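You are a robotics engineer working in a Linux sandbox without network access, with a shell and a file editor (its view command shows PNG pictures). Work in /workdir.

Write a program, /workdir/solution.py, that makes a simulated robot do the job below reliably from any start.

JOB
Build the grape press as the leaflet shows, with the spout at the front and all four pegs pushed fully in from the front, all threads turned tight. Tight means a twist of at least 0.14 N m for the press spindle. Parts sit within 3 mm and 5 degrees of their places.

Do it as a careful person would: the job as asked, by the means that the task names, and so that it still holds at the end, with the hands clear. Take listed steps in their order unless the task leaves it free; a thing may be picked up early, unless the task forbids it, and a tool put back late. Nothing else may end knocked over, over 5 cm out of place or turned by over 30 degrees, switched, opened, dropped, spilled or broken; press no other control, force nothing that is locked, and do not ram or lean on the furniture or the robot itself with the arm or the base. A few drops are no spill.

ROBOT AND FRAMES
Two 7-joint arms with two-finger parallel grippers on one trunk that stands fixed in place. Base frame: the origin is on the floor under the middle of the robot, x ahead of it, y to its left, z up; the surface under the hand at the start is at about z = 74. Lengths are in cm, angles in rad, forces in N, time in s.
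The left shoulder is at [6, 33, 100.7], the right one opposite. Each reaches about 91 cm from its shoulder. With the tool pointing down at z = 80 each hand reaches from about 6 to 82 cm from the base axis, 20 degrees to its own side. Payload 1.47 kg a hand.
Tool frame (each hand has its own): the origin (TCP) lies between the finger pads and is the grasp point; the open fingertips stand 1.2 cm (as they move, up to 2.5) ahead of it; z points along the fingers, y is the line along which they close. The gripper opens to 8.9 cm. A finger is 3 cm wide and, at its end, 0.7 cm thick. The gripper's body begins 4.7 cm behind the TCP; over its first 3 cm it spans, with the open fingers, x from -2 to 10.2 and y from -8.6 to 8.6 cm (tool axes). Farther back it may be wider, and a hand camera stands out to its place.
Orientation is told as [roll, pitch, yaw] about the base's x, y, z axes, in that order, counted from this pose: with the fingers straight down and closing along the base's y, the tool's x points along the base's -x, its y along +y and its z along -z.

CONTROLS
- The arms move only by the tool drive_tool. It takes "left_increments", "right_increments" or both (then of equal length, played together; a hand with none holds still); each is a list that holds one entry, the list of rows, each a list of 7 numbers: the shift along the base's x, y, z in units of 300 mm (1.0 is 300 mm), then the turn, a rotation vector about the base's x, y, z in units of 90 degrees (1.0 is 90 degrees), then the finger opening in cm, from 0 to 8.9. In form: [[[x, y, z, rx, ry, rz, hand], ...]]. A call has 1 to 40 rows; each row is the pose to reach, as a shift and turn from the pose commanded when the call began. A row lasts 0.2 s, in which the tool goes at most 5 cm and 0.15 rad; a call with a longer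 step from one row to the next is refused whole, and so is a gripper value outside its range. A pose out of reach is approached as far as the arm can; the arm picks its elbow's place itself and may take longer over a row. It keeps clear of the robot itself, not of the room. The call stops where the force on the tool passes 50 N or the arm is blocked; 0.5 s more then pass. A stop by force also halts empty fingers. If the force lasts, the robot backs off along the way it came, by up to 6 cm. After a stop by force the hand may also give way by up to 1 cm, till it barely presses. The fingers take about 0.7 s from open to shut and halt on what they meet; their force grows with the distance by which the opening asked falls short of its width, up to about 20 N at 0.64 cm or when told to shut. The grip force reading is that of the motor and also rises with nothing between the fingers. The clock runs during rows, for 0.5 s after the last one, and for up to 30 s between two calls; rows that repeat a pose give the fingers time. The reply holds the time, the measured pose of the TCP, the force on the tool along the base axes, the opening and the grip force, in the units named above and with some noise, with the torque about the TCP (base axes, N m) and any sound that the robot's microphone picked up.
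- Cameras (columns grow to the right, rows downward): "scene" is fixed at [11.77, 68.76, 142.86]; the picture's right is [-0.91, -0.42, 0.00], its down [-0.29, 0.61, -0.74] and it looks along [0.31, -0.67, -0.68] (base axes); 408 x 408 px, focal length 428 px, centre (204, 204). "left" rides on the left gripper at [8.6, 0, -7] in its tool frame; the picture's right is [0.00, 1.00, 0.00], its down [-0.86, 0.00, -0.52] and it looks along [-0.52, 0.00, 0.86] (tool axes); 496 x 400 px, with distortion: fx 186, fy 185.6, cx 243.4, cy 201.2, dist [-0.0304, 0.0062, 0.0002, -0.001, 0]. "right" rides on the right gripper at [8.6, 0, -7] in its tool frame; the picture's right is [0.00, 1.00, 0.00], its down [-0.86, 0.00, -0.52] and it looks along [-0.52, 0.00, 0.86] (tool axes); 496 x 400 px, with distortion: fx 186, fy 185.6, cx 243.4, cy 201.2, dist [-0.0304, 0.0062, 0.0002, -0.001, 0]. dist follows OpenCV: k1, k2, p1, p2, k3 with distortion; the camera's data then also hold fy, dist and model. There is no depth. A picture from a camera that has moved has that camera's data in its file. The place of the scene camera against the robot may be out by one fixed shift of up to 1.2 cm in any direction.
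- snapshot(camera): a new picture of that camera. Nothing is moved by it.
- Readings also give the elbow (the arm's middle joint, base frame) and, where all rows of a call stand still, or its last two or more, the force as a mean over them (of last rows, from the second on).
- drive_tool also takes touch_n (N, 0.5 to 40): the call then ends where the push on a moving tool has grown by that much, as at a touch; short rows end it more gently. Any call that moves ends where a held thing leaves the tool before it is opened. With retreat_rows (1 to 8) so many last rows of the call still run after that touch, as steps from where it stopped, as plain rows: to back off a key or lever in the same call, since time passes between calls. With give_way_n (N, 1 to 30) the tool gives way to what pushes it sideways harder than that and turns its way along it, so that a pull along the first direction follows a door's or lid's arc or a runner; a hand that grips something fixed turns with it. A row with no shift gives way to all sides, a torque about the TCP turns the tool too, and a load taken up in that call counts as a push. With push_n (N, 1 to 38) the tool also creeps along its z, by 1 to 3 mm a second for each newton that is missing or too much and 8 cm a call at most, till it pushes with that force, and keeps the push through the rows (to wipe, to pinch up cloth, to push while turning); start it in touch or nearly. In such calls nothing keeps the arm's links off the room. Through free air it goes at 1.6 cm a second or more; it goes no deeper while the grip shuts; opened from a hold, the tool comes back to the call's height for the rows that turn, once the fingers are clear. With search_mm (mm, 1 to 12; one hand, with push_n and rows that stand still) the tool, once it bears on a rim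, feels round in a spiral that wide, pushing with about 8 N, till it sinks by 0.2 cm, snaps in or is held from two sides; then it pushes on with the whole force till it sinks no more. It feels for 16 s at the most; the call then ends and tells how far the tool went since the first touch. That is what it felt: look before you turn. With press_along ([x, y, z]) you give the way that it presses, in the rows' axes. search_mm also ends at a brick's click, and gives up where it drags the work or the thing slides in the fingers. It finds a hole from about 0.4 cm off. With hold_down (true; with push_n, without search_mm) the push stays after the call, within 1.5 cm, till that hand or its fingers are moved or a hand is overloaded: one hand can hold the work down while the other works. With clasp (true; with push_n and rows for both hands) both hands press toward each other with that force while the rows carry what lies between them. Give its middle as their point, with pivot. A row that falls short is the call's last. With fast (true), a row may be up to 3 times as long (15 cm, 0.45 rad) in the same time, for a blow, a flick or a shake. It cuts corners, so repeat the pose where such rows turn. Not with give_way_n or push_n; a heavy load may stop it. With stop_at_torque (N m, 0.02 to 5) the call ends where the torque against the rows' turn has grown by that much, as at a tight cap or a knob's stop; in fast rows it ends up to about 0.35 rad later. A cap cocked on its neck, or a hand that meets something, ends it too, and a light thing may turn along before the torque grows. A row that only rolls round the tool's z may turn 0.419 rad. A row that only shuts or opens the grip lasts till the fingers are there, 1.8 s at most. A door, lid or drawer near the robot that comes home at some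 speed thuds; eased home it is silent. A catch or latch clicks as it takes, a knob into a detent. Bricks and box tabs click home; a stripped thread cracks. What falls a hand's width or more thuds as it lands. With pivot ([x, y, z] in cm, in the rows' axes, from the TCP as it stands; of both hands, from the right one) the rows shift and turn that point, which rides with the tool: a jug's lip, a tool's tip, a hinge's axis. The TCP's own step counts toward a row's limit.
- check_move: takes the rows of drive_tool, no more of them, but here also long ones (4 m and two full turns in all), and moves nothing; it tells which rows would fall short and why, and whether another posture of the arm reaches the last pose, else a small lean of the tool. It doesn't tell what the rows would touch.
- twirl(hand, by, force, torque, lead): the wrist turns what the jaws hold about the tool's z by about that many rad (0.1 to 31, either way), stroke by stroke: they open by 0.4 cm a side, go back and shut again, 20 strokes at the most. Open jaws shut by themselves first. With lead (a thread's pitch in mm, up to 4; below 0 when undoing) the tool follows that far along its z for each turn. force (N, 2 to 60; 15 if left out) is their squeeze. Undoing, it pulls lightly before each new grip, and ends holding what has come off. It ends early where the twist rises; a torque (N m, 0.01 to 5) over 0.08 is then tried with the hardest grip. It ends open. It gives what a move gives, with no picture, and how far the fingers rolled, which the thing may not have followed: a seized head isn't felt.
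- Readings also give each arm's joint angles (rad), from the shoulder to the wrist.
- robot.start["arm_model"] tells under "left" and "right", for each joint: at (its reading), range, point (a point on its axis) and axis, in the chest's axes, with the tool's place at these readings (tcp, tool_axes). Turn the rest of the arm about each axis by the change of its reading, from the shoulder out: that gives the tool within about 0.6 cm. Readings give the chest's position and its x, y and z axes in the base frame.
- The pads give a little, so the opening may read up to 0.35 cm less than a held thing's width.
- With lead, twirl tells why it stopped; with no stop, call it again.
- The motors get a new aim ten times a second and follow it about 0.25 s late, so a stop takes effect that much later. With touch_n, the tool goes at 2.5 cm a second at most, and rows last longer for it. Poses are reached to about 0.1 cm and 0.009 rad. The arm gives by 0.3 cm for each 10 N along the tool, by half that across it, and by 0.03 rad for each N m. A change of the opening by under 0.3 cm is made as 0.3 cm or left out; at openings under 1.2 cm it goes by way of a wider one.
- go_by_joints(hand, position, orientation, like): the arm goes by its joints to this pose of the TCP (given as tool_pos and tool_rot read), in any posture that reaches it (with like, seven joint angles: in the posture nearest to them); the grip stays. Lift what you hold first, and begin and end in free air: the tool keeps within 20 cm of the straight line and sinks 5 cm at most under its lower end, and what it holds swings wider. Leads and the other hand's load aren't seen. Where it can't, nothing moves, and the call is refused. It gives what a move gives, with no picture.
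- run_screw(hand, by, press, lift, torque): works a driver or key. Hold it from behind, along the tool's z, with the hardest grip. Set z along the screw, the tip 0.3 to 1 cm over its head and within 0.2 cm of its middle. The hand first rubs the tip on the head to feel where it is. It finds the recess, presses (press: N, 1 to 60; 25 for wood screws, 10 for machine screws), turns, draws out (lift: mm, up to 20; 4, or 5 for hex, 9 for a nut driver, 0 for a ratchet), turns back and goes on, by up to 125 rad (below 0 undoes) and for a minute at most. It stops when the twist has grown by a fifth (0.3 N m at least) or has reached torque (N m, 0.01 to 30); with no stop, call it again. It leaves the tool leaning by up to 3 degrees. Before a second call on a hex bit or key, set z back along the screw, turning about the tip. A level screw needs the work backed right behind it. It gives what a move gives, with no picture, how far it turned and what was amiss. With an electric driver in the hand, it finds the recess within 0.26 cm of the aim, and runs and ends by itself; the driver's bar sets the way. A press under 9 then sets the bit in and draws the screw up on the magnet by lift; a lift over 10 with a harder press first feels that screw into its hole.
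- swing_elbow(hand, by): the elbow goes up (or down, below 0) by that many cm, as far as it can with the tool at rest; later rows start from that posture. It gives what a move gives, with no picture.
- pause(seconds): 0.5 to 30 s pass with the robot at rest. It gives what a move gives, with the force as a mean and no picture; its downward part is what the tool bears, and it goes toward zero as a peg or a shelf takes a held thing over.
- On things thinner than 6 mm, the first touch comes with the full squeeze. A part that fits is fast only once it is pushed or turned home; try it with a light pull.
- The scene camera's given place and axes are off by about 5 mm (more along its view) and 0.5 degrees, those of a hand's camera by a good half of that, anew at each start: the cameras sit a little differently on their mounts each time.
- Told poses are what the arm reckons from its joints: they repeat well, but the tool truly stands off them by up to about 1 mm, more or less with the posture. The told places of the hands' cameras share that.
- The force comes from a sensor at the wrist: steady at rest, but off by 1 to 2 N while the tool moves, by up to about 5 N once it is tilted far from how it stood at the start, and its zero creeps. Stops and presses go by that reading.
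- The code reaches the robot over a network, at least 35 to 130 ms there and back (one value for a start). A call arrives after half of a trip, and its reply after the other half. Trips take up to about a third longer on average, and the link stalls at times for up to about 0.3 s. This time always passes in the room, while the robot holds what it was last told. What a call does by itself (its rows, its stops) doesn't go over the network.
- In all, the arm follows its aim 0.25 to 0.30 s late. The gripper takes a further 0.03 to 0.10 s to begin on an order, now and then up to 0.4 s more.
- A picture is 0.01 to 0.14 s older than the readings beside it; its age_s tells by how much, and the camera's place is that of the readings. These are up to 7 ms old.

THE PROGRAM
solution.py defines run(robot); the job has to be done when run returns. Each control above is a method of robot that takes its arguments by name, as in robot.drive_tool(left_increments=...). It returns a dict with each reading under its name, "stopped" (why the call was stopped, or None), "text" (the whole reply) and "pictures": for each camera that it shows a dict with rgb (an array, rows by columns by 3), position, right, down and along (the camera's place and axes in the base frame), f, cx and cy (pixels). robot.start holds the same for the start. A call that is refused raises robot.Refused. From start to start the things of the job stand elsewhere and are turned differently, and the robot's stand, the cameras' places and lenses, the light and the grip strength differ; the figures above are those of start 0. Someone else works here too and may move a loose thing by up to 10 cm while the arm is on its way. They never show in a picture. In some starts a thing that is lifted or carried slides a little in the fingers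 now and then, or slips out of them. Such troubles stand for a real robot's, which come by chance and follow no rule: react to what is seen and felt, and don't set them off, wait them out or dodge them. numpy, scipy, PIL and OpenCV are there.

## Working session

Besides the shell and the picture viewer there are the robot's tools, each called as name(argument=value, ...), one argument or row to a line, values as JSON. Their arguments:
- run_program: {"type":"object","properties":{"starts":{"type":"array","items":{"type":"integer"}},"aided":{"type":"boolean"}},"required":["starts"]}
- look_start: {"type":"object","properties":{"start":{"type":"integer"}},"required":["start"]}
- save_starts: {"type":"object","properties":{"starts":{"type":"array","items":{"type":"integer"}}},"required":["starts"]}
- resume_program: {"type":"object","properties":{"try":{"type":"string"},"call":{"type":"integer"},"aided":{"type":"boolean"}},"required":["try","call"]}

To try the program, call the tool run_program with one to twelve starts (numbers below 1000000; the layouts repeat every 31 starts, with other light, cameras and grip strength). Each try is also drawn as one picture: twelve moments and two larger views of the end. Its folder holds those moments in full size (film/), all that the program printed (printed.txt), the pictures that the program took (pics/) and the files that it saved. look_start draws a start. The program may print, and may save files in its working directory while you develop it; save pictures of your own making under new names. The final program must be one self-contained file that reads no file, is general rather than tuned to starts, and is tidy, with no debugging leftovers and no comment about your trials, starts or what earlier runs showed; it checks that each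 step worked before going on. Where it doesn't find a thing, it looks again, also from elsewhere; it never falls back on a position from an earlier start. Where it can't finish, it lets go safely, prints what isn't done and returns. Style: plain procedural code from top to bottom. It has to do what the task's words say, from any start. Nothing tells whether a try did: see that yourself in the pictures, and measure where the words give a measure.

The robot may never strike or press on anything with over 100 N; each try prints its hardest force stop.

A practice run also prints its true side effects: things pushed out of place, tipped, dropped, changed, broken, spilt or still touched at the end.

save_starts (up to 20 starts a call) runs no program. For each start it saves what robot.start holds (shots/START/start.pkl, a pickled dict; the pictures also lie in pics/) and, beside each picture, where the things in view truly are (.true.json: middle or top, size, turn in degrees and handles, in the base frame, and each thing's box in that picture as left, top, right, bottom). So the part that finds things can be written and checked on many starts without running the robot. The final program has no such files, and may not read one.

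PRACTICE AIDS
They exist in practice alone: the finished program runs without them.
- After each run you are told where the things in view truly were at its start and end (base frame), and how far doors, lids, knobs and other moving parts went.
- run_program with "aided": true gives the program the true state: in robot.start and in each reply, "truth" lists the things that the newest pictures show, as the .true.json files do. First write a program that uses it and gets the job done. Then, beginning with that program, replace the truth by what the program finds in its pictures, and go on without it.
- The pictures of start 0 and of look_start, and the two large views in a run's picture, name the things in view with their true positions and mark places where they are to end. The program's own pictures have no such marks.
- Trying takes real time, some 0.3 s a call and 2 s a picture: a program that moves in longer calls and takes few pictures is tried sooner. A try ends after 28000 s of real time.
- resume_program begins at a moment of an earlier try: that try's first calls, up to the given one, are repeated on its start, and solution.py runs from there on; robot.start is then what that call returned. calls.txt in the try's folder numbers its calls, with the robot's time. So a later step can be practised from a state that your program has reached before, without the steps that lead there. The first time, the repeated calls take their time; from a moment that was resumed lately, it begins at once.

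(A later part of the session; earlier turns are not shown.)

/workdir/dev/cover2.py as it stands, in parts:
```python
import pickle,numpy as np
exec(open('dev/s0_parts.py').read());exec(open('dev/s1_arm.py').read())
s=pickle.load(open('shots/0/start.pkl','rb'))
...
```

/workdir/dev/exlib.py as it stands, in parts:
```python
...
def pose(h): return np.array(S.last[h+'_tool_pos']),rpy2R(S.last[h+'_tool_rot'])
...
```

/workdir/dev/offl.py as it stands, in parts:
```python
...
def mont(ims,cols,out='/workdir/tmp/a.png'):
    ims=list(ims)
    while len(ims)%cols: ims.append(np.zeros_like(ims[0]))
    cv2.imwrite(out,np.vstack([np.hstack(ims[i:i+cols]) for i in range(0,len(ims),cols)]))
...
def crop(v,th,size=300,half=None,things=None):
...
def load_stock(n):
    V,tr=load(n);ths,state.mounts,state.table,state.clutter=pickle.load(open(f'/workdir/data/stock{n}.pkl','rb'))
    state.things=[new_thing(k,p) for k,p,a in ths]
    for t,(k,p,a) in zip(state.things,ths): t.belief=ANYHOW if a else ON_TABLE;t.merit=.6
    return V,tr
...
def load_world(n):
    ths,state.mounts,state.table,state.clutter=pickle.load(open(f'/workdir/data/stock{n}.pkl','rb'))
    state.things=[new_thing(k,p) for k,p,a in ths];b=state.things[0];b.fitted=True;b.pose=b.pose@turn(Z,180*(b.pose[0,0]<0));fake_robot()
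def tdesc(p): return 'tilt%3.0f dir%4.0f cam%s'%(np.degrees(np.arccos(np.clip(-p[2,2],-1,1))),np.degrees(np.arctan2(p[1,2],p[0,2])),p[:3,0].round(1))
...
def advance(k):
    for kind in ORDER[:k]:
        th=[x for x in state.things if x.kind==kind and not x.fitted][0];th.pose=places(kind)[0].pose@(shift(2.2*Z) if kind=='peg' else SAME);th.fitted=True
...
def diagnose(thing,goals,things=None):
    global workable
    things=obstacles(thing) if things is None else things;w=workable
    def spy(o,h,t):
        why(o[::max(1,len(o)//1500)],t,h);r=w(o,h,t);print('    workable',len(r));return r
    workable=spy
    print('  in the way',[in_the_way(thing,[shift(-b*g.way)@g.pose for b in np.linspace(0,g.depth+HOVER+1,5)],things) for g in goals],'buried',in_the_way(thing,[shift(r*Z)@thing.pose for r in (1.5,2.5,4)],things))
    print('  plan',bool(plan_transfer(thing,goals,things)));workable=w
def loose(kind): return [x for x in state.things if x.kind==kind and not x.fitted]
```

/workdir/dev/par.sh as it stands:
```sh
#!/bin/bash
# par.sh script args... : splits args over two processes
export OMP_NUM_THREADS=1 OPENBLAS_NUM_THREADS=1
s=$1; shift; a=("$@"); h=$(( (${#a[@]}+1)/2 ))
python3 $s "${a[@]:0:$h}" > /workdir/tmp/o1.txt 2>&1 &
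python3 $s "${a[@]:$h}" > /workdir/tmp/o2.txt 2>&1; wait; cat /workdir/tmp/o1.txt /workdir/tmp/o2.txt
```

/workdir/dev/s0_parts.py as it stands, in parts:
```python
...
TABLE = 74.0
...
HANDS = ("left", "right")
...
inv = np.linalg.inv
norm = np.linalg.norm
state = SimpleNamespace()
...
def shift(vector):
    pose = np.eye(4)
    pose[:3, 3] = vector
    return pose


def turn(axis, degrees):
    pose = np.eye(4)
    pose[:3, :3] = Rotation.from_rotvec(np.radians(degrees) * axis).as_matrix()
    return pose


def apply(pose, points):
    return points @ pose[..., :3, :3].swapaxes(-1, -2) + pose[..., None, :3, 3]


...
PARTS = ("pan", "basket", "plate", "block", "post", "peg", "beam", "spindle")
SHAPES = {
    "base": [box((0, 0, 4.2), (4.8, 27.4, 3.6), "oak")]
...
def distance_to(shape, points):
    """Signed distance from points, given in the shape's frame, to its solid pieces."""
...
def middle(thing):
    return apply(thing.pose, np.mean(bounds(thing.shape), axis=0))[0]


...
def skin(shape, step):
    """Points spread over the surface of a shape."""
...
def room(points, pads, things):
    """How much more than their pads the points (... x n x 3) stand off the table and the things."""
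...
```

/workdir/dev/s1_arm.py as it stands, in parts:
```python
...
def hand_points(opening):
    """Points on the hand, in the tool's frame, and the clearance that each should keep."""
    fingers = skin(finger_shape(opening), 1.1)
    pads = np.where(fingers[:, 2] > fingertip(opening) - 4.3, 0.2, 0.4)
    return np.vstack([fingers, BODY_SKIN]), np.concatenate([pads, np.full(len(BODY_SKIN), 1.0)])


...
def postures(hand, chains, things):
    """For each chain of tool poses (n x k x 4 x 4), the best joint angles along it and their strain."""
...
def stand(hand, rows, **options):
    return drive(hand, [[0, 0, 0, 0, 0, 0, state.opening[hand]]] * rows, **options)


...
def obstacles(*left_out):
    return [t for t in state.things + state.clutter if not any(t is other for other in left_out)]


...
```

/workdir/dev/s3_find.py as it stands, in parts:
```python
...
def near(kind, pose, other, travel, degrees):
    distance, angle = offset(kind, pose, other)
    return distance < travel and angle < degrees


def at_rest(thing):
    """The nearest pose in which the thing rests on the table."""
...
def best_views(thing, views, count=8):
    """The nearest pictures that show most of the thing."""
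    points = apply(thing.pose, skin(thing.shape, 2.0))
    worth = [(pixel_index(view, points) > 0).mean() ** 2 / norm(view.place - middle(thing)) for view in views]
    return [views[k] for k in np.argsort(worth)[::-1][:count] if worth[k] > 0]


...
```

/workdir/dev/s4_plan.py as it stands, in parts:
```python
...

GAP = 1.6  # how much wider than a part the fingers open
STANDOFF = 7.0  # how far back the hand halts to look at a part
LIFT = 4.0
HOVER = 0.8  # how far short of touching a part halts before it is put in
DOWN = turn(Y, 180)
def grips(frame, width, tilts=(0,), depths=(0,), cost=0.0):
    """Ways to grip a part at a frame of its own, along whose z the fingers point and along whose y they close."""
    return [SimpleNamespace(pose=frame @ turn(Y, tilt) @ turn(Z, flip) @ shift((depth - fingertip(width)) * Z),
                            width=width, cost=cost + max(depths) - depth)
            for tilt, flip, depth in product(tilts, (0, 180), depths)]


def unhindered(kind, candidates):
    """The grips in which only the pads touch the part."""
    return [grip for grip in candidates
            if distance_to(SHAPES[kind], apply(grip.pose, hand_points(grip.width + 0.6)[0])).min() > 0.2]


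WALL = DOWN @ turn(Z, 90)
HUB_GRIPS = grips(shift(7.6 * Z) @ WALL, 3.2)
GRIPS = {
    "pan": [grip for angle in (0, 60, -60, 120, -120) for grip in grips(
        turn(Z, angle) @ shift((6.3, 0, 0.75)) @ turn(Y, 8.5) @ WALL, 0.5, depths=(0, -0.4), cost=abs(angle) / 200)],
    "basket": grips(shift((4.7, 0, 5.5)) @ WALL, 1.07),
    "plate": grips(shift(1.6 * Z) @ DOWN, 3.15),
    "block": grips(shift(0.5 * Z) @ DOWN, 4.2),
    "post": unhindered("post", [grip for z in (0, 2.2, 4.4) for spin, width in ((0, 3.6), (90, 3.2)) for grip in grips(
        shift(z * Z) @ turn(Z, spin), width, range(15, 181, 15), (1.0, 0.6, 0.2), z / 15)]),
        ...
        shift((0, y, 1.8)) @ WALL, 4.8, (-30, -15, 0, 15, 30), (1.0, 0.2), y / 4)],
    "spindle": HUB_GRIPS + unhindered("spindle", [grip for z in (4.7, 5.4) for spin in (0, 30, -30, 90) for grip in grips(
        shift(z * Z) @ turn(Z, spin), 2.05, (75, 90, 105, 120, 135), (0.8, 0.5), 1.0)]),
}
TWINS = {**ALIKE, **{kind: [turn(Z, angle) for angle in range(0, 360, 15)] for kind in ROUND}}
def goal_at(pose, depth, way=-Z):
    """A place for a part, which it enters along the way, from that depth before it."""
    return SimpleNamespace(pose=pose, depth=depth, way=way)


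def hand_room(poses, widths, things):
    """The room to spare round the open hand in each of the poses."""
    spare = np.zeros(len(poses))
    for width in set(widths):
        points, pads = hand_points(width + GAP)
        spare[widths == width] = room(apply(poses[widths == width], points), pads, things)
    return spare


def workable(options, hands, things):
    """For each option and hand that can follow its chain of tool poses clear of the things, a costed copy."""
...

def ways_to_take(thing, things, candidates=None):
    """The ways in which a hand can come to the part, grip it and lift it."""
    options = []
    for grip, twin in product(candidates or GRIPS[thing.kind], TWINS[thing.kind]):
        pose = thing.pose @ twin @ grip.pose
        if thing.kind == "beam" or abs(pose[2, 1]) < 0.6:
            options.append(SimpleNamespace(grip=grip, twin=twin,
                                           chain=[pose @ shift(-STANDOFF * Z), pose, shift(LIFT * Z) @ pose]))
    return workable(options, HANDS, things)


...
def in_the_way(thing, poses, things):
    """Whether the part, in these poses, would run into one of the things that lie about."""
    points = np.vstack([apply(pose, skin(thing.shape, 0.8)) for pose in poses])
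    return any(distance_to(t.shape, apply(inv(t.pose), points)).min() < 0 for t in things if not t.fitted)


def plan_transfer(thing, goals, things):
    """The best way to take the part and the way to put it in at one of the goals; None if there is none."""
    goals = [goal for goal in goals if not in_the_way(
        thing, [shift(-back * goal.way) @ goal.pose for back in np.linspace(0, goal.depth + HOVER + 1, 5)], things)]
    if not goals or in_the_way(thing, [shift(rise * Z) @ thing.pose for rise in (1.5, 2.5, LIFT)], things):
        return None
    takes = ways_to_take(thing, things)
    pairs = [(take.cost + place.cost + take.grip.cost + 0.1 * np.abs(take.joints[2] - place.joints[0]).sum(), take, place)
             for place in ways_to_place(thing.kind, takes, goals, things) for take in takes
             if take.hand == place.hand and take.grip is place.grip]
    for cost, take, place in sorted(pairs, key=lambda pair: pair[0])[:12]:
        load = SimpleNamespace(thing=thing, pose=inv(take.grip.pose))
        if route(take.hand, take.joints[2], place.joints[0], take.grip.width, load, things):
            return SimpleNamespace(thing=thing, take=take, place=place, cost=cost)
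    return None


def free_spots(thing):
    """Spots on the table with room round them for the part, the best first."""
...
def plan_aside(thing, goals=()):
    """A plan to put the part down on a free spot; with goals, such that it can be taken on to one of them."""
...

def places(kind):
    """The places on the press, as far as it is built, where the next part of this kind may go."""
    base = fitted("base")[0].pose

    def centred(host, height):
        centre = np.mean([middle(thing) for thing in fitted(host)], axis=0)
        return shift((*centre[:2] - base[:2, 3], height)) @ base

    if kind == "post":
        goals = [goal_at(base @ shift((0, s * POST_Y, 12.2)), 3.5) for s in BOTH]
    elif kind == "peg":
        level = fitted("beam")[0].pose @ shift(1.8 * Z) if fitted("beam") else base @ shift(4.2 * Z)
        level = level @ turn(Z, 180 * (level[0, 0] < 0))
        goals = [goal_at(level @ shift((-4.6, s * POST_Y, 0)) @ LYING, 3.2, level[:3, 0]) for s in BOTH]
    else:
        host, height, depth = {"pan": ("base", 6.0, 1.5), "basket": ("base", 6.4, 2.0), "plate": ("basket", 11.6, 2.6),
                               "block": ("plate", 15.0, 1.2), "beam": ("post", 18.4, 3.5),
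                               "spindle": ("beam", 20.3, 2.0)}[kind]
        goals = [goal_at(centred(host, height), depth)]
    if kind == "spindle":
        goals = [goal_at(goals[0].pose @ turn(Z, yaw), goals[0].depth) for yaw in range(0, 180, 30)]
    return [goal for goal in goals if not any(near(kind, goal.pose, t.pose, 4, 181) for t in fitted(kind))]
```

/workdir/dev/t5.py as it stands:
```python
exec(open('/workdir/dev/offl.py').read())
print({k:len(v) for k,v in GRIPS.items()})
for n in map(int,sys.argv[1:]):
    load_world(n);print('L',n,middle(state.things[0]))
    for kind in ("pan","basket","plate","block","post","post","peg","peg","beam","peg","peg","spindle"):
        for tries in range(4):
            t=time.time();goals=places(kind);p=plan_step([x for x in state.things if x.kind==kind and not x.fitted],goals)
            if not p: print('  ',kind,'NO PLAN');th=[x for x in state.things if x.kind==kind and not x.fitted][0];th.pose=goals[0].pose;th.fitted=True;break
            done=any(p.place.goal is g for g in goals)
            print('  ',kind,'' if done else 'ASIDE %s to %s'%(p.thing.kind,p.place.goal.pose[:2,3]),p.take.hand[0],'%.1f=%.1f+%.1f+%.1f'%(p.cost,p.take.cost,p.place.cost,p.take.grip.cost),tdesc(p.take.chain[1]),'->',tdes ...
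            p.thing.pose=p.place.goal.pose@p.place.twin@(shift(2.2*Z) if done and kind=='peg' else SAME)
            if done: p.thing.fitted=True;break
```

```bash
cd /workdir/dev; python3 - <<'E'
def sub(f,a,b,n=1):
    s=open(f).read(); assert a in s,(f,a); open(f,'w').write(s.replace(a,b) if n==0 else s.replace(a,b,n))
sub('s4_plan.py','for angle in (0, 60, -60, 120, -120)','for angle in (0, 67, -67, 113, -113)')
sub('s4_plan.py','depths=(0, -0.4), cost=abs(angle) / 200','cost=abs(angle) / 200')
sub('s4_plan.py','''def places(kind):''','''def loose(kind):
    return [thing for thing in state.things if thing.kind == kind and not thing.fitted]


def places(kind):''')
s=open('s4_plan.py').read()
s+='''

def boxed_in(steps):
    """The parts that will be hard to get at when their turn comes, because of the press as it will then stand."""
    things, found = state.things, []
    state.things = [SimpleNamespace(**vars(thing), real=thing) for thing in things]
    for kind in steps:
        parts = loose(kind)
        if kind in ("post", "beam", "spindle"):
            fixed = [t for t in obstacles() if t.fitted or t.kind not in PARTS]
            found += [part.real for part in parts if middle(part) is not None and not any(
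                take.cost < 2.5 for take in ways_to_take(part, fixed))]
        parts[0].pose, parts[0].fitted = places(kind)[0].pose, True
    state.things = things
    return found
'''
s=s.replace(" if middle(part) is not None and not any("," if not any(")
open('s4_plan.py','w').write(s)
sub('s0_parts.py','SHAPES = {','STEPS = ("pan", "basket", "plate", "block", "post", "post", "peg", "peg", "beam", "peg", "peg", "spindle")\nSHAPES = {')
sub('offl.py',"def loose(kind): return [x for x in state.things if x.kind==kind and not x.fitted]\n","")
sub('t5.py','''    for kind in ("pan",''','''    t=time.time()
    for b in boxed_in(STEPS):
        p=plan_aside(b);print('   BOXED',b.kind,middle(b),p and (p.take.hand,p.place.goal.pose[:2,3],p.cost),'%.0fs'%(time.time()-t))
        if p: b.pose=p.place.goal.pose@p.place.twin
    for kind in ("pan",''')
sub('t5.py',"            print('  ',kind,'' if done","            if not done or p.cost>3 or kind=='spindle': print('  ',kind,'' if done")
sub('t5.py',"print({k:len(v) for k,v in GRIPS.items()})\n","")
E
timeout 578 ./par.sh t5.py 4 6 7 9 12 16 18 21
```

```text
L 4 [49.98  2.81 77.5 ]
   BOXED spindle [67.82  0.65 75.23] ('right', array([ 54.54, -54.27]), np.float64(2.632421714169434)) 4s
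   spindle  r 3.1=0.5+0.7+1.3 tilt  9 dir -43 cam[ 0.7 -0.7  0.1] -> tilt 75 dir  -0 cam[-0.3  0.  -1. ] 1s 
L 6 [49.91  2.96 77.5 ]
   pan ASIDE post to [ 57. -51.] r 1.4=0.1+0.2+0.7 tilt 18 dir 153 cam[ 0.9  0.4 -0.2] -> tilt 15 dir -20 cam[ 0.9 -0.3  0.3] 4s 
   spindle  r 4.0=1.3+0.7+1.3 tilt  8 dir-149 cam[ 0.8  0.5 -0.1] -> tilt 75 dir  -0 cam[ 0.3 -0.   1. ] 1s 
L 7 [49.94 -7.1  77.5 ]
   BOXED spindle [67.82 -1.13 75.23] ('left', array([57.01, 44.22]), np.float64(2.1757780620074176)) 3s
   spindle  l 3.1=0.5+0.7+1.3 tilt  8 dir-128 cam[ 0.6  0.8 -0.1] -> tilt 75 dir -30 cam[ 0.2 -0.1  1. ] 1s 
L 9 [50.   -7.01 77.5 ]
   spindle  l 3.2=0.5+0.7+1.3 tilt  8 dir  88 cam[-0.  -1.  -0.1] -> tilt 75 dir -30 cam[ 0.2 -0.1  1. ] 1s 
L 12 [54.99 -2.08 77.5 ]
   BOXED post [80.99 23.99 75.66] None 1s
   BOXED post [80.99 23.99 75.66] None 1s
   BOXED spindle [58.89  7.99 78.85] ('right', array([ 51., -57.]), np.float64(0.33145319577418236)) 2s
   post NO PLAN
   spindle  r 0.3=0.0+0.0+0.0 tilt  0 dir 100 cam[1.  0.2 0. ] -> tilt  0 dir-174 cam[ 0.5  0.9 -0. ] 1s 
L 16 [44.86 -6.98 77.5 ]
   post ASIDE post to [ 39. -39.] l 2.9=0.5+0.8+1.1 tilt 36 dir -74 cam[1.  0.1 0.1] -> tilt 30 dir -51 cam[ 0.5 -0.7  0.5] 76s 
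   spindle  r 3.5=1.1+0.7+1.3 tilt 13 dir 114 cam[-1.   0.2  0.1] -> tilt 75 dir -30 cam[-0.2  0.1 -1. ] 2s 
L 18 [44.83 -2.05 77.5 ]
   BOXED spindle [52.77  9.55 75.39] ('right', array([ 34.31, -55.91]), np.float64(2.3478549994607505)) 2s
   post  l 3.2=1.0+0.5+0.9 tilt 30 dir  85 cam[ 0.1 -0.9 -0.5] -> tilt 60 dir  -0 cam[ 0.5 -0.   0.9] 2s 
   spindle  r 3.1=0.5+0.7+1.3 tilt  8 dir 167 cam[ 1.  -0.2 -0.1] -> tilt 75 dir -30 cam[ 0.2 -0.1  1. ] 1s 
L 21 [ 45.08 -11.92  77.5 ]
   BOXED spindle [40.04 -0.03 78.85] ('left', array([54., 42.]), np.float64(0.12852769989988228)) 3s
   spindle  l 0.4=0.0+0.1+0.0 tilt  0 dir -63 cam[ 0.9  0.5 -0. ] -> tilt  0 dir   5 cam[ 0.9 -0.5  0. ] 1s 
```

```bash
cd /workdir/dev; cat > t8.py <<'E'
exec(open('/workdir/dev/offl.py').read())
load_world(12);advance(4);print([(t.kind,middle(t).round(0)) for t in state.things])
for p in loose('post'): print(p.pose);diagnose(p,places('post'))
load_world(16);advance(4);print([(t.kind,middle(t).round(0)) for t in state.things])
for p in loose('post'): print(p.pose);diagnose(p,places('post'))
V,tr=load_stock(12);a=[crop(v,state.things[9],400,20) for v in best_views(state.things[9],V,2)]
V,tr=load_stock(16);a+=[crop(best_views(t,V,2)[0],t,400,20) for t in loose('post')]
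mont(a,4)
E
timeout 500 python3 t8.py
```

```text
[('base', array([55., -2., 77.])), ('beam', array([51., 32., 76.])), ('post holder', array([65., 30., 76.])), ('peg holder', array([38., 27., 75.])), ('pan', array([54., -2., 81.])), ('basket', array([55., -2., 84.])), ('leaflet', array([83., -6., 87.])), ('plate', array([55., -2., 88.])), ('post', array([75., 31., 76.])), ('post', array([81., 24., 76.])), ('spindle', array([59.,  8., 79.])), ('peg', array([34., 33., 76.])), ('peg', array([36., 29., 76.])), ('peg', array([40., 21., 76.])), ('peg', array([38., 25., 76.])), ('block', array([55., -2., 90.]))]
[[ 0.   -1.    0.1  75.41]
 [-0.    0.1   1.   30.74]
 [-1.   -0.    0.   75.6 ]
 [ 0.    0.    0.    1.  ]]
  in the way [False, False] buried False
    options 308 clear 174 best [(1.42, 'table', 'tilt  0 dir  -5 cam[-0.1 -1.  -0. ]'), (1.42, 'table', 'tilt  0 dir  -5 cam[0.1 1.  0. ]'), (1.42, 'table', 'tilt  0 dir  -5 cam[-0.1 -1.  -0. ]'), (1.42, 'table', 'tilt  0 dir  -5 cam[0.1 1.  0. ]')]
    ik {'left': 142, 'right': 0}
    workable 142
    options 392 clear 254 best [(2.36, 'basket', 'tilt 60 dir 180 cam[ 0.5 -0.  -0.9]'), (2.36, 'basket', 'tilt 60 dir 180 cam[-0.5  0.   0.9]'), (2.36, 'basket', 'tilt 60 dir  -0 cam[-0.5  0.  -0.9]'), (2.36, 'basket', 'tilt 60 dir  -0 cam[ 0.5 -0.   0.9]')]
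    ik {'left': 128}
    workable 128
  plan True
[[-0.92 -0.05  0.38 80.99]
 [ 0.38  0.03  0.92 23.99]
 [-0.05  1.   -0.01 75.66]
 [ 0.    0.    0.    1.  ]]
  in the way [False, False] buried True
  plan False
[('base', array([45., -7., 77.])), ('beam', array([48., 38., 76.])), ('post holder', array([54., 22., 76.])), ('peg holder', array([45., 17., 75.])), ('pan', array([44., -7., 81.])), ('basket', array([45., -7., 84.])), ('leaflet', array([75.,  3., 87.])), ('plate', array([45., -7., 88.])), ('post', array([60., -1., 84.])), ('post', array([62., 34., 78.])), ('spindle', array([29., 16., 75.])), ('peg', array([43., 15., 77.])), ('peg', array([43., 10., 76.])), ('peg', array([44., 19., 77.])), ('peg', array([45., 24., 77.])), ('block', array([45., -7., 90.]))]
[[ 0.03 -1.   -0.   59.94]
 [ 1.    0.03 -0.   -1.11]
 [ 0.   -0.    1.   83.7 ]
 [ 0.    0.    0.    1.  ]]
  in the way [False, False] buried False
    options 662 clear 282 best [(3.0, 'clutter/table', 'tilt 30 dir -92 cam[ 0.   0.9 -0.5]'), (3.0, 'clutter/table', 'tilt 30 dir -92 cam[ 0.   0.9 -0.5]'), (3.0, 'clutter/table', 'tilt 45 dir -92 cam[-0.  -0.7  0.7]'), (3.0, 'clutter/table', 'tilt 45 dir -92 cam[-0.  -0.7  0.7]')]
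    ik {'left': 139, 'right': 182}
    workable 321
    options 716 clear 589 best [(3.0, 'clutter/table', 'tilt 45 dir  90 cam[-0.   0.7  0.7]'), (3.0, 'clutter/table', 'tilt 45 dir -90 cam[ 0.  -0.7  0.7]'), (3.0, 'clutter/table', 'tilt 15 dir   0 cam[-1.  -0.  -0.3]'), (3.0, 'clutter/table', 'tilt 15 dir   0 cam[-1.  -0.  -0.3]')]
    ik {'left': 296, 'right': 371}
    workable 667
  plan True
[[-0.35  0.01 -0.94 61.79]
 [-0.54 -0.82  0.19 33.93]
 [-0.76  0.57  0.3  78.11]
 [ 0.    0.    0.    1.  ]]
  in the way [False, False] buried False
    options 305 clear 16 best [(0.59, 'table', 'tilt 35 dir-100 cam[-1.   0.   0.1]'), (0.59, 'table', 'tilt 35 dir-100 cam[ 1.  -0.  -0.1]'), (0.51, 'beam', 'tilt 36 dir -74 cam[1.  0.1 0.1]'), (0.32, 'beam', 'tilt 36 dir -74 cam[-1.  -0.1 -0.1]')]
    ik {'left': 7, 'right': 0}
    workable 7
    options 28 clear 0 best [(-0.11, 'basket', 'tilt 60 dir   0 cam[0.5 0.  0.9]'), (-0.11, 'basket', 'tilt 60 dir   0 cam[-0.5 -0.  -0.9]'), (-0.11, 'basket', 'tilt 60 dir   0 cam[0.5 0.  0.9]'), (-0.11, 'basket', 'tilt 60 dir   0 cam[-0.5 -0.  -0.9]')]
    workable 0
  plan False
```

View /workdir/tmp/a.png

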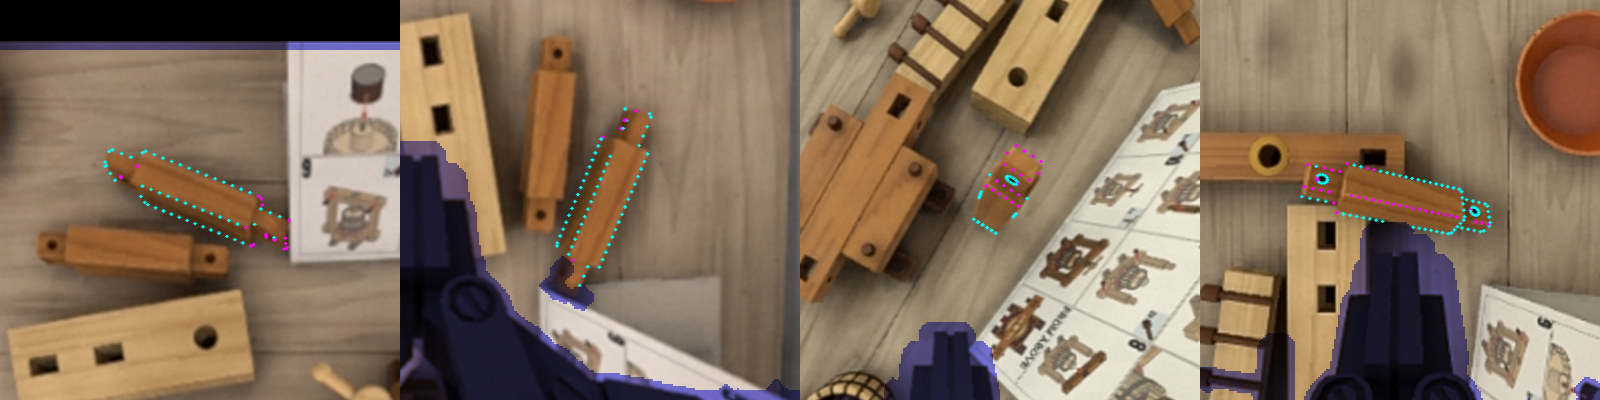

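```bash
cd /workdir/dev; python3 - <<'E'
def sub(f,a,b,n=1):
    s=open(f).read(); assert a in s,(f,a); open(f,'w').write(s.replace(a,b) if n==0 else s.replace(a,b,n))
sub('s4_plan.py','''    options = []
    for grip, twin in product(candidates or GRIPS[thing.kind], TWINS[thing.kind]):
        pose = thing.pose @ twin @ grip.pose
        if thing.kind == "beam" or abs(pose[2, 1]) < 0.6:
            options.append(SimpleNamespace(grip=grip, twin=twin,
                                           chain=[pose @ shift(-STANDOFF * Z), pose, shift(LIFT * Z) @ pose]))
    return workable(options, HANDS, things)
''','''    lift = next((lift for lift in LIFTS if not in_the_way(
        thing, [shift(share * lift) @ thing.pose for share in (0.4, 0.7, 1.0, 1.3)], things)), None)
    options = []
    for grip, twin in product(candidates or GRIPS[thing.kind], TWINS[thing.kind]):
        pose = thing.pose @ twin @ grip.pose
        if lift is not None and abs(pose[2, 1]) < 0.7:
            options.append(SimpleNamespace(grip=grip, twin=twin, chain=[pose @ shift(-STANDOFF * Z), pose, shift(lift) @ pose]))
    return workable(options, HANDS, things)
''')
sub('s4_plan.py','LIFT = 4.0\n','LIFTS = [4 * Z] + [apply(turn(Z, yaw), np.array([aside, 0, up]))[0] for aside, up in ((2, 4), (4, 3), (5, 1.2))\n                   for yaw in range(0, 360, 30)]\n')
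sub('s4_plan.py','''would run into one of the things that lie about."""''','''would run into one of the things."""''')
sub('s4_plan.py',"for t in things if not t.fitted)\n","for t in things)\n")
sub('s4_plan.py','''    goals = [goal for goal in goals if not in_the_way(
        thing, [shift(-back * goal.way) @ goal.pose for back in np.linspace(0, goal.depth + HOVER + 1, 5)], things)]
    if not goals or in_the_way(thing, [shift(rise * Z) @ thing.pose for rise in (1.5, 2.5, LIFT)], things):
        return None
    takes = ways_to_take(thing, things)
''','''    goals = [goal for goal in goals if not in_the_way(
        thing, [shift(-back * goal.way) @ goal.pose for back in np.linspace(0, goal.depth + HOVER + 1, 5)],
        [t for t in things if not t.fitted])]
    takes = ways_to_take(thing, things) if goals else []
''')
sub('s4_plan.py',"            found += [part.real for part in parts if not any(\n                take.cost < 2.5 for take in ways_to_take(part, fixed))]\n","            found += [part.real for part in parts if not any(take.cost < 2.5 for take in ways_to_take(part, fixed))]\n")
s=open('offl.py').read()
a=s.index("    print('  in the way'");b=s.index("    print('  plan'")
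open('offl.py','w').write(s[:a]+s[b:])
E
timeout 578 ./par.sh t5.py 12 25 30 0
```

```text
L 12 [54.99 -2.08 77.5 ]
   BOXED post [80.99 23.99 75.66] None 2s
   BOXED post [80.99 23.99 75.66] None 2s
   BOXED spindle [58.89  7.99 78.85] ('right', array([ 51., -57.]), np.float64(0.33145319577418236)) 3s
   post NO PLAN
   spindle  r 0.3=0.0+0.0+0.0 tilt  0 dir 100 cam[1.  0.2 0. ] -> tilt  0 dir-174 cam[ 0.5  0.9 -0. ] 1s 
L 25 [50.08 -7.08 77.5 ]
   post  l 3.3=0.2+1.7+0.9 tilt 15 dir-113 cam[-0.4 -0.9  0.3] -> tilt 75 dir  -0 cam[-0.3  0.  -1. ] 3s 
   spindle  r 4.5=1.1+1.5+1.3 tilt  6 dir 122 cam[ 0.5 -0.8 -0.1] -> tilt 90 dir  -0 cam[-0. -0. -1.] 1s 
L 30 [44.89 -2.11 77.5 ]
   BOXED spindle [57.17  4.95 75.23] None 2s
   peg  l 3.1=1.5+0.0+0.8 tilt 30 dir 104 cam[1.  0.3 0. ] -> tilt 15 dir -90 cam[ 1. -0.  0.] 1s 
   spindle NO PLAN
L 0 [ 50.07 -11.91  77.5 ]
   post ASIDE spindle to [66. 42.] l 0.1=0.0+0.0+0.0 tilt  0 dir  33 cam[ 0. -1. -0.] -> tilt  0 dir-178 cam[ 0. -1. -0.] 10s 
   post  l 3.2=1.0+1.2+0.5 tilt 30 dir -91 cam[ 0.   0.9 -0.5] -> tilt 60 dir  -0 cam[ 0.5 -0.   0.9] 4s 
   spindle  l 2.1=0.3+0.4+1.0 tilt 60 dir   2 cam[0.5 0.  0.9] -> tilt 60 dir -60 cam[ 0.2 -0.4  0.9] 1s 
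```

```bash
cd /workdir/dev; cat > t8.py <<'E'
exec(open('/workdir/dev/offl.py').read())
load_world(12);p=loose('post')[1];things=obstacles(p)
for t in things:
    d=[distance_to(t.shape,apply(inv(t.pose),apply(shift(r*Z)@p.pose,skin(p.shape,.8)))).min() for r in(0,1,2,3,4,5)]
    if min(d)<1: print(t.kind,np.round(d,2))
diagnose(p,places('post'),obstacles(p,*loose('post'),*loose('spindle')))
print([t.pose for t in state.things if t.kind=='leaflet'])
load_world(30);p=loose('spindle')[0];print(p.pose);diagnose(p,places('spindle') if 0 else [goal_at(shift((60,-50,0))@shift((*-p.pose[:2,3],0))@p.pose,1)])
V,tr=load_stock(30);t=loose('spindle')[0];a=[crop(v,t,400,12) for v in best_views(t,V,4)]
mont(a,4)
E
timeout 500 python3 t8.py
```

```text
leaflet [ 0.28  0.16  0.02 -0.06  0.04  0.17]
    options 306 clear 103 best [(1.27, 'table', 'tilt  3 dir -31 cam[ 0.4  0.9 -0. ]'), (1.27, 'table', 'tilt  3 dir -31 cam[ 0.4  0.9 -0. ]'), (1.25, 'table', 'tilt  3 dir -31 cam[ 0.4  0.9 -0. ]'), (1.24, 'table', 'tilt  3 dir -31 cam[-0.4 -0.9  0. ]')]
    ik {'left': 0, 'right': 0}
    workable 0
    options 0 clear 0 best []
    workable 0
  plan False
[array([[ 0.89, -0.04,  0.45, 76.39],
       [ 0.04,  1.  ,  0.02, -6.3 ],
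       [-0.45,  0.  ,  0.89, 74.  ],
       [ 0.  ,  0.  ,  0.  ,  1.  ]])]
[[-0.01 -0.99 -0.11 57.7 ]
 [ 0.11 -0.11  0.99  0.16]
 [-0.99 -0.    0.11 74.68]
 [ 0.    0.    0.    1.  ]]
    options 0 clear 0 best []
    workable 0
  plan False
```

View /workdir/tmp/a.png

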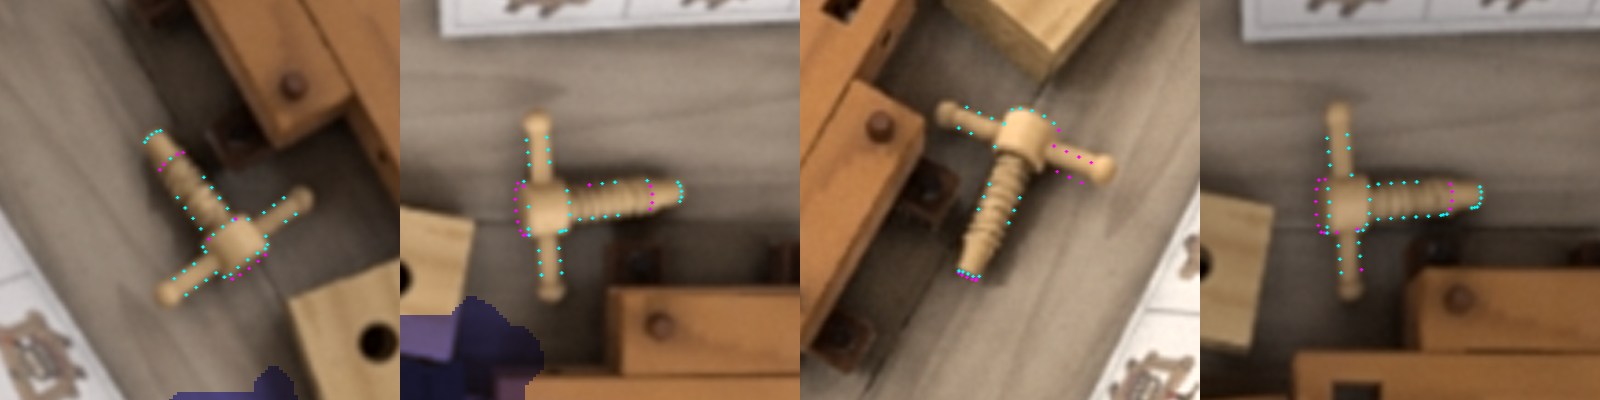

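```bash
cd /workdir/dev; python3 - <<'E'
def sub(f,a,b,n=1):
    s=open(f).read(); assert a in s,(f,a); open(f,'w').write(s.replace(a,b) if n==0 else s.replace(a,b,n))
sub('s4_plan.py','''    "basket": grips(shift((4.7, 0, 5.5)) @ WALL, 1.07),
    "plate": grips(shift(1.6 * Z) @ DOWN, 3.15),
    "block": grips(shift(0.5 * Z) @ DOWN, 4.2),
''','''    "basket": grips(shift((4.7, 0, 5.5)) @ WALL, 1.07) + grips(shift((4.7, 0, 5.5)) @ WALL, 1.07, (-20, 20), cost=1.5),
    "plate": grips(shift(1.6 * Z) @ DOWN, 3.15) + grips(shift(2.0 * Z) @ DOWN, 3.15, (20,), cost=1.5),
    "block": grips(shift(0.5 * Z) @ DOWN, 4.2) + grips(shift(0.9 * Z) @ DOWN, 4.2, (20,), cost=1.5),
''')
sub('s4_plan.py','for spin in (0, 30, -30, 90) for grip','for spin in (0, 15, -15, 30, -30, 90) for grip')
sub('s4_plan.py','''    options = []
    for grip, twin in product(candidates or GRIPS[thing.kind], TWINS[thing.kind]):
        pose = thing.pose @ twin @ grip.pose
        if lift is not None and abs(pose[2, 1]) < 0.7:
            options.append(SimpleNamespace(grip=grip, twin=twin, chain=[pose @ shift(-STANDOFF * Z), pose, shift(lift) @ pose]))
    return workable(options, HANDS, things)
''','''    for rolls in ((0,), (-12, 12))[:1 + (thing.kind == "post")]:  # the fingers roll a post square as they shut
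        options = []
        for grip, twin, roll in product(candidates or GRIPS[thing.kind], TWINS[thing.kind], rolls):
            pose = thing.pose @ twin @ turn(Z, roll) @ grip.pose
            if lift is not None and abs(pose[2, 1]) < 0.7:
                options.append(SimpleNamespace(grip=grip, twin=twin @ turn(Z, roll),
                                               chain=[pose @ shift(-STANDOFF * Z), pose, shift(lift) @ pose]))
        takes = workable(options, HANDS, things)
        if takes:
            break
    return takes
''')
E
cat > t8.py <<'E'
exec(open('/workdir/dev/offl.py').read())
load_world(12);advance(4);p=loose('post')[1]
diagnose(p,places('post'),obstacles(p,*loose('post'),*loose('spindle')))
load_world(30);p=loose('spindle')[0];print(free_spots(p));diagnose(p,[goal_at(shift((*free_spots(p)[0][:2],0))@shift((*-middle(p)[:2],0))@p.pose,1)])
E
timeout 500 python3 t8.py
```

```text
    options 306 clear 103 best [(1.27, 'table', 'tilt  3 dir -31 cam[ 0.4  0.9 -0. ]'), (1.27, 'table', 'tilt  3 dir -31 cam[ 0.4  0.9 -0. ]'), (1.25, 'table', 'tilt  3 dir -31 cam[ 0.4  0.9 -0. ]'), (1.24, 'table', 'tilt  3 dir -31 cam[-0.4 -0.9  0. ]')]
    ik {'left': 0, 'right': 0}
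    workable 0
    options 612 clear 88 best [(0.95, 'table', 'tilt  9 dir 160 cam[ 0.4  0.9 -0. ]'), (0.93, 'table', 'tilt  9 dir 160 cam[ 0.4  0.9 -0. ]'), (0.86, 'leaflet', 'tilt  9 dir 160 cam[ 0.4  0.9 -0. ]'), (0.86, 'leaflet', 'tilt  9 dir 160 cam[ 0.4  0.9 -0. ]')]
    ik {'left': 28, 'right': 0}
    workable 28
    options 112 clear 37 best [(3.0, 'clutter/table', 'tilt 75 dir -90 cam[-0.  -0.3  1. ]'), (3.0, 'clutter/table', 'tilt 75 dir  90 cam[0.  0.3 1. ]'), (3.0, 'clutter/table', 'tilt 90 dir  90 cam[0. 0. 1.]'), (3.0, 'clutter/table', 'tilt 90 dir  90 cam[0. 0. 1.]')]
    ik {'left': 12}
    workable 12
  plan True
[array([48., 51., 76.]), array([ 57., -57.,  76.]), array([36., 54., 76.]), array([ 51., -36.,  76.]), array([ 30., -60.,  76.]), array([ 45., -60.,  76.])]
    options 112 clear 0 best [(-0.09, 'base', 'tilt 16 dir 163 cam[ 0.1 -1.  -0.1]'), (-0.09, 'base', 'tilt 16 dir 163 cam[-0.1  1.   0.1]'), (-0.16, 'table', 'tilt 16 dir 163 cam[ 0.1 -1.  -0.1]'), (-0.16, 'table', 'tilt 16 dir 163 cam[-0.1  1.   0.1]')]
    workable 0
    options 0 clear 0 best []
    workable 0
  plan False
```

```bash
cd /workdir/dev; python3 - <<'E'
def sub(f,a,b,n=1):
    s=open(f).read(); assert a in s,(f,a); open(f,'w').write(s.replace(a,b) if n==0 else s.replace(a,b,n))
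s=open('s4_plan.py').read()
a=s.index('def hand_room');b=s.index('def ways_to_take')
s=s[:a]+'''def hand_room(chains, openings, things):
    """The room to spare round the open hand on its way along each chain of three tool poses."""
    spare = np.full(len(chains), 1.0)
    for opening in set(openings):
        points, pads = hand_points(opening)
        for share, end in ((0, 0), *product((0.35, 1), (0, 2))):
            clear = (spare > 0) & (openings == opening)
            poses = (1 - share) * chains[clear, 1] + share * chains[clear, end]
            spare[clear] = np.minimum(spare[clear], room(apply(poses, points), pads, things) + share * 0.2)
    return spare


def workable(options, hands, things):
    """For each option and hand that can follow its chain of tool poses clear of the things, a costed copy."""
    options = [option for option in options if option.chain[1][2, 2] < 0.1]
    if not options:
        return []
    chains = np.array([option.chain for option in options])
    widths = np.array([option.grip.width for option in options])
    nearby = [t for t in things if norm(chains[:, 1, :3, 3] - middle(t), axis=1).min() < SIZE[t.kind] + 28]
    spare = hand_room(chains, widths + GAP, nearby)
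    tight = spare <= 0
    openings = widths + np.where(tight, TIGHT_GAP, GAP)
    spare[tight] = hand_room(chains[tight], openings[tight], nearby).clip(None, 0.1)
    found = []
    for hand in hands:
        wrists = chains[:, 1, :3, 3] - 25 * chains[:, 1, :3, 2]
        chosen = np.flatnonzero((spare > 0) & (norm(wrists - state.arms[hand].points[1], axis=1) < 73))
        if len(chosen):
            for k, joints, cost in zip(chosen, *postures(hand, chains[chosen], things)):
                cost += 1.5 * (1 - spare[k]) ** 2 + (1 + chains[k, 1, 2, 2]) ** 2 + 0.7 * tight[k]
                if np.isfinite(cost):
                    found.append(SimpleNamespace(**vars(options[k]), hand=hand, joints=joints, opening=openings[k], cost=cost))
    return found


'''+s[b:]
s=s.replace("GAP = 1.6  # how much wider than a part the fingers open","GAP, TIGHT_GAP = 1.6, 0.9  # how much wider than a part the fingers open, where there is room and where there is little")
open('s4_plan.py','w').write(s)
sub('t5.py','p.take.grip.width+GAP','p.take.opening')
E
timeout 578 ./par.sh t5.py 12 16 30 0
```

```text
L 12 [54.99 -2.08 77.5 ]
   BOXED spindle [58.89  7.99 78.85] ('right', array([ 51., -57.]), np.float64(0.33145319577418236)) 4s
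   spindle  r 0.3=0.0+0.0+0.0 tilt  0 dir 100 cam[1.  0.2 0. ] -> tilt  0 dir-174 cam[ 0.5  0.9 -0. ] 1s 
L 16 [44.86 -6.98 77.5 ]
   post ASIDE beam to [36. 45.] l 1.1=0.0+0.2+0.6 tilt  0 dir-179 cam[ 1. -0. -0.] -> tilt  0 dir  -1 cam[-0. -1.  0.] 7s 
   spindle  r 2.9=0.6+0.7+1.3 tilt 10 dir-168 cam[ 0.9 -0.3 -0.1] -> tilt 75 dir -45 cam[ 0.2 -0.2  1. ] 2s 
L 30 [44.89 -2.11 77.5 ]
   BOXED spindle [57.17  4.95 75.23] None 3s
   peg  l 3.1=1.5+0.0+0.8 tilt 30 dir 104 cam[1.  0.3 0. ] -> tilt 15 dir -90 cam[ 1. -0.  0.] 1s 
   spindle NO PLAN
L 0 [ 50.07 -11.91  77.5 ]
   post ASIDE spindle to [66. 42.] l 0.1=0.0+0.0+0.0 tilt  0 dir  33 cam[ 0. -1. -0.] -> tilt  0 dir-178 cam[ 0. -1. -0.] 11s 
   post  l 3.2=1.0+1.2+0.5 tilt 30 dir -91 cam[ 0.   0.9 -0.5] -> tilt 60 dir  -0 cam[ 0.5 -0.   0.9] 5s 
   spindle  l 1.8=0.3+0.3+1.0 tilt 60 dir  17 cam[0.5 0.1 0.9] -> tilt 60 dir -45 cam[ 0.4 -0.4  0.9] 1s 
```

```bash
cd /workdir/dev; cat > t8.py <<'E'
exec(open('/workdir/dev/offl.py').read())
load_world(30);p=loose('spindle')[0];things=obstacles(p)
R=[]
for g,tw in product(GRIPS['spindle'],TWINS['spindle']):
    pose=p.pose@tw@g.pose
    if pose[2,2]<-.5:
        pts,pads=hand_points(g.width+.9);P=apply(pose,pts)
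        c=[((P[:,2]-TABLE-pads).min(),'table',0)]+[((d:=distance_to(t.shape,apply(inv(t.pose),P))-pads).min(),t.kind,pts[d.argmin()]) for t in things]
        R.append((sorted(c,key=lambda x:x[0])[:2],tdesc(pose)))
for r in sorted(R,key=lambda r:-r[0][0][0])[:6]: print(r)
print(len(ways_to_take(p,things)))
print([(t.kind,middle(t).round(0)) for t in state.things])
E
timeout 500 python3 t8.py
```

```text
([(np.float64(-0.05696992359312675), 'table', 0), (np.float64(0.01630291307909945), 'base', array([0.5 , 2.67, 1.39]))], 'tilt 16 dir 163 cam[ 0.1 -1.  -0.1]')
([(np.float64(-0.05696992359312675), 'table', 0), (np.float64(0.016302913079099424), 'base', array([-0.5 , -2.67,  1.39]))], 'tilt 16 dir 163 cam[-0.1  1.   0.1]')
([(np.float64(-0.13620392823278565), 'table', 0), (np.float64(0.08216304206126174), 'base', array([0.5 , 2.67, 1.39]))], 'tilt 16 dir 163 cam[ 0.1 -1.  -0.1]')
([(np.float64(-0.13620392823278565), 'table', 0), (np.float64(0.08216304206126174), 'base', array([-0.5 , -2.67,  1.39]))], 'tilt 16 dir 163 cam[-0.1  1.   0.1]')
([(np.float64(-0.17351796049838414), 'table', 0), (np.float64(0.11407341863905113), 'base', array([0.5 , 2.67, 1.39]))], 'tilt 17 dir-143 cam[ 0.2 -1.   0.1]')
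([(np.float64(-0.17351796049838414), 'table', 0), (np.float64(0.11407341863905113), 'base', array([-0.5 , -2.67,  1.39]))], 'tilt 17 dir-143 cam[-0.2  1.  -0.1]')
0
[('base', array([45., -2., 77.])), ('beam', array([41., 25., 76.])), ('post holder', array([54., 25., 76.])), ('peg holder', array([29., 29., 75.])), ('pan', array([ 38., -28.,  75.])), ('basket', array([ 57., -20.,  78.])), ('leaflet', array([75., -6., 87.])), ('plate', array([ 41., -48.,  76.])), ('post', array([64., 44., 75.])), ('post', array([70., 26., 76.])), ('spindle', array([57.,  5., 75.])), ('peg', array([30., 22., 76.])), ('peg', array([28., 31., 76.])), ('peg', array([29., 26., 76.])), ('peg', array([27., 35., 76.])), ('block', array([ 64., -40.,  75.]))]
```

```bash
cd /workdir/dev; python3 - <<'E'
def sub(f,a,b,n=1):
    s=open(f).read(); assert a in s,(f,a); open(f,'w').write(s.replace(a,b) if n==0 else s.replace(a,b,n))
sub('s4_plan.py','''    "spindle": HUB_GRIPS + unhindered("spindle", [grip for z in (4.7, 5.4) for spin in (0, 15, -15, 30, -30, 90) for grip in grips(
        shift(z * Z) @ turn(Z, spin), 2.05, (75, 90, 105, 120, 135), (0.8, 0.5), 1.0)]),''','''    "spindle": HUB_GRIPS + unhindered("spindle", [
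        grip for z in (4.7, 5.4) for spin in (0, 8, -8, 16, -16, 30, -30, 90) for grip in grips(
            shift(z * Z) @ turn(Z, spin), 2.05, (75, 90, 105, 120, 135), (0.8, 0.55, 0.35), 1.0)]),''')
sub('s4_plan.py','''def ways_to_take(thing, things, candidates=None):
    """The ways in which a hand can come to the part, grip it and lift it."""
''','''def leans_on(other, thing):
    return not other.fitted and not near(other.kind, other.pose, at_rest(other), 0.6, 6) \\
        and distance_to(thing.shape, apply(inv(thing.pose) @ other.pose, skin(other.shape, 0.5))).min() < 0.4


def ways_to_take(thing, things, candidates=None):
    """The ways in which a hand can come to the part, grip it and lift it."""
    if any(other.kind in ("post", "spindle") and middle(other)[2] > middle(thing)[2] and leans_on(other, thing)
           for other in things):
        return []
''')
E
timeout 578 ./par.sh t5.py 16 30
```

```text
L 16 [44.86 -6.98 77.5 ]
   post ASIDE post to [ 39. -39.] l 2.9=0.5+0.8+1.1 tilt 36 dir -74 cam[1.  0.1 0.1] -> tilt 30 dir -51 cam[ 0.5 -0.7  0.5] 95s 
   spindle  r 2.7=0.1+0.7+1.5 tilt  9 dir 149 cam[ 1.  -0.3 -0.1] -> tilt 75 dir -38 cam[ 0.2 -0.2  1. ] 6s 
L 30 [44.89 -2.11 77.5 ]
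   peg  l 3.1=1.5+0.0+0.8 tilt 30 dir 104 cam[1.  0.3 0. ] -> tilt 15 dir -90 cam[ 1. -0.  0.] 1s 
   spindle  l 4.9=2.4+0.7+1.5 tilt 18 dir-144 cam[ 0.2 -1.   0.1] -> tilt 75 dir-134 cam[ 0.2  0.2 -1. ] 3s 
```

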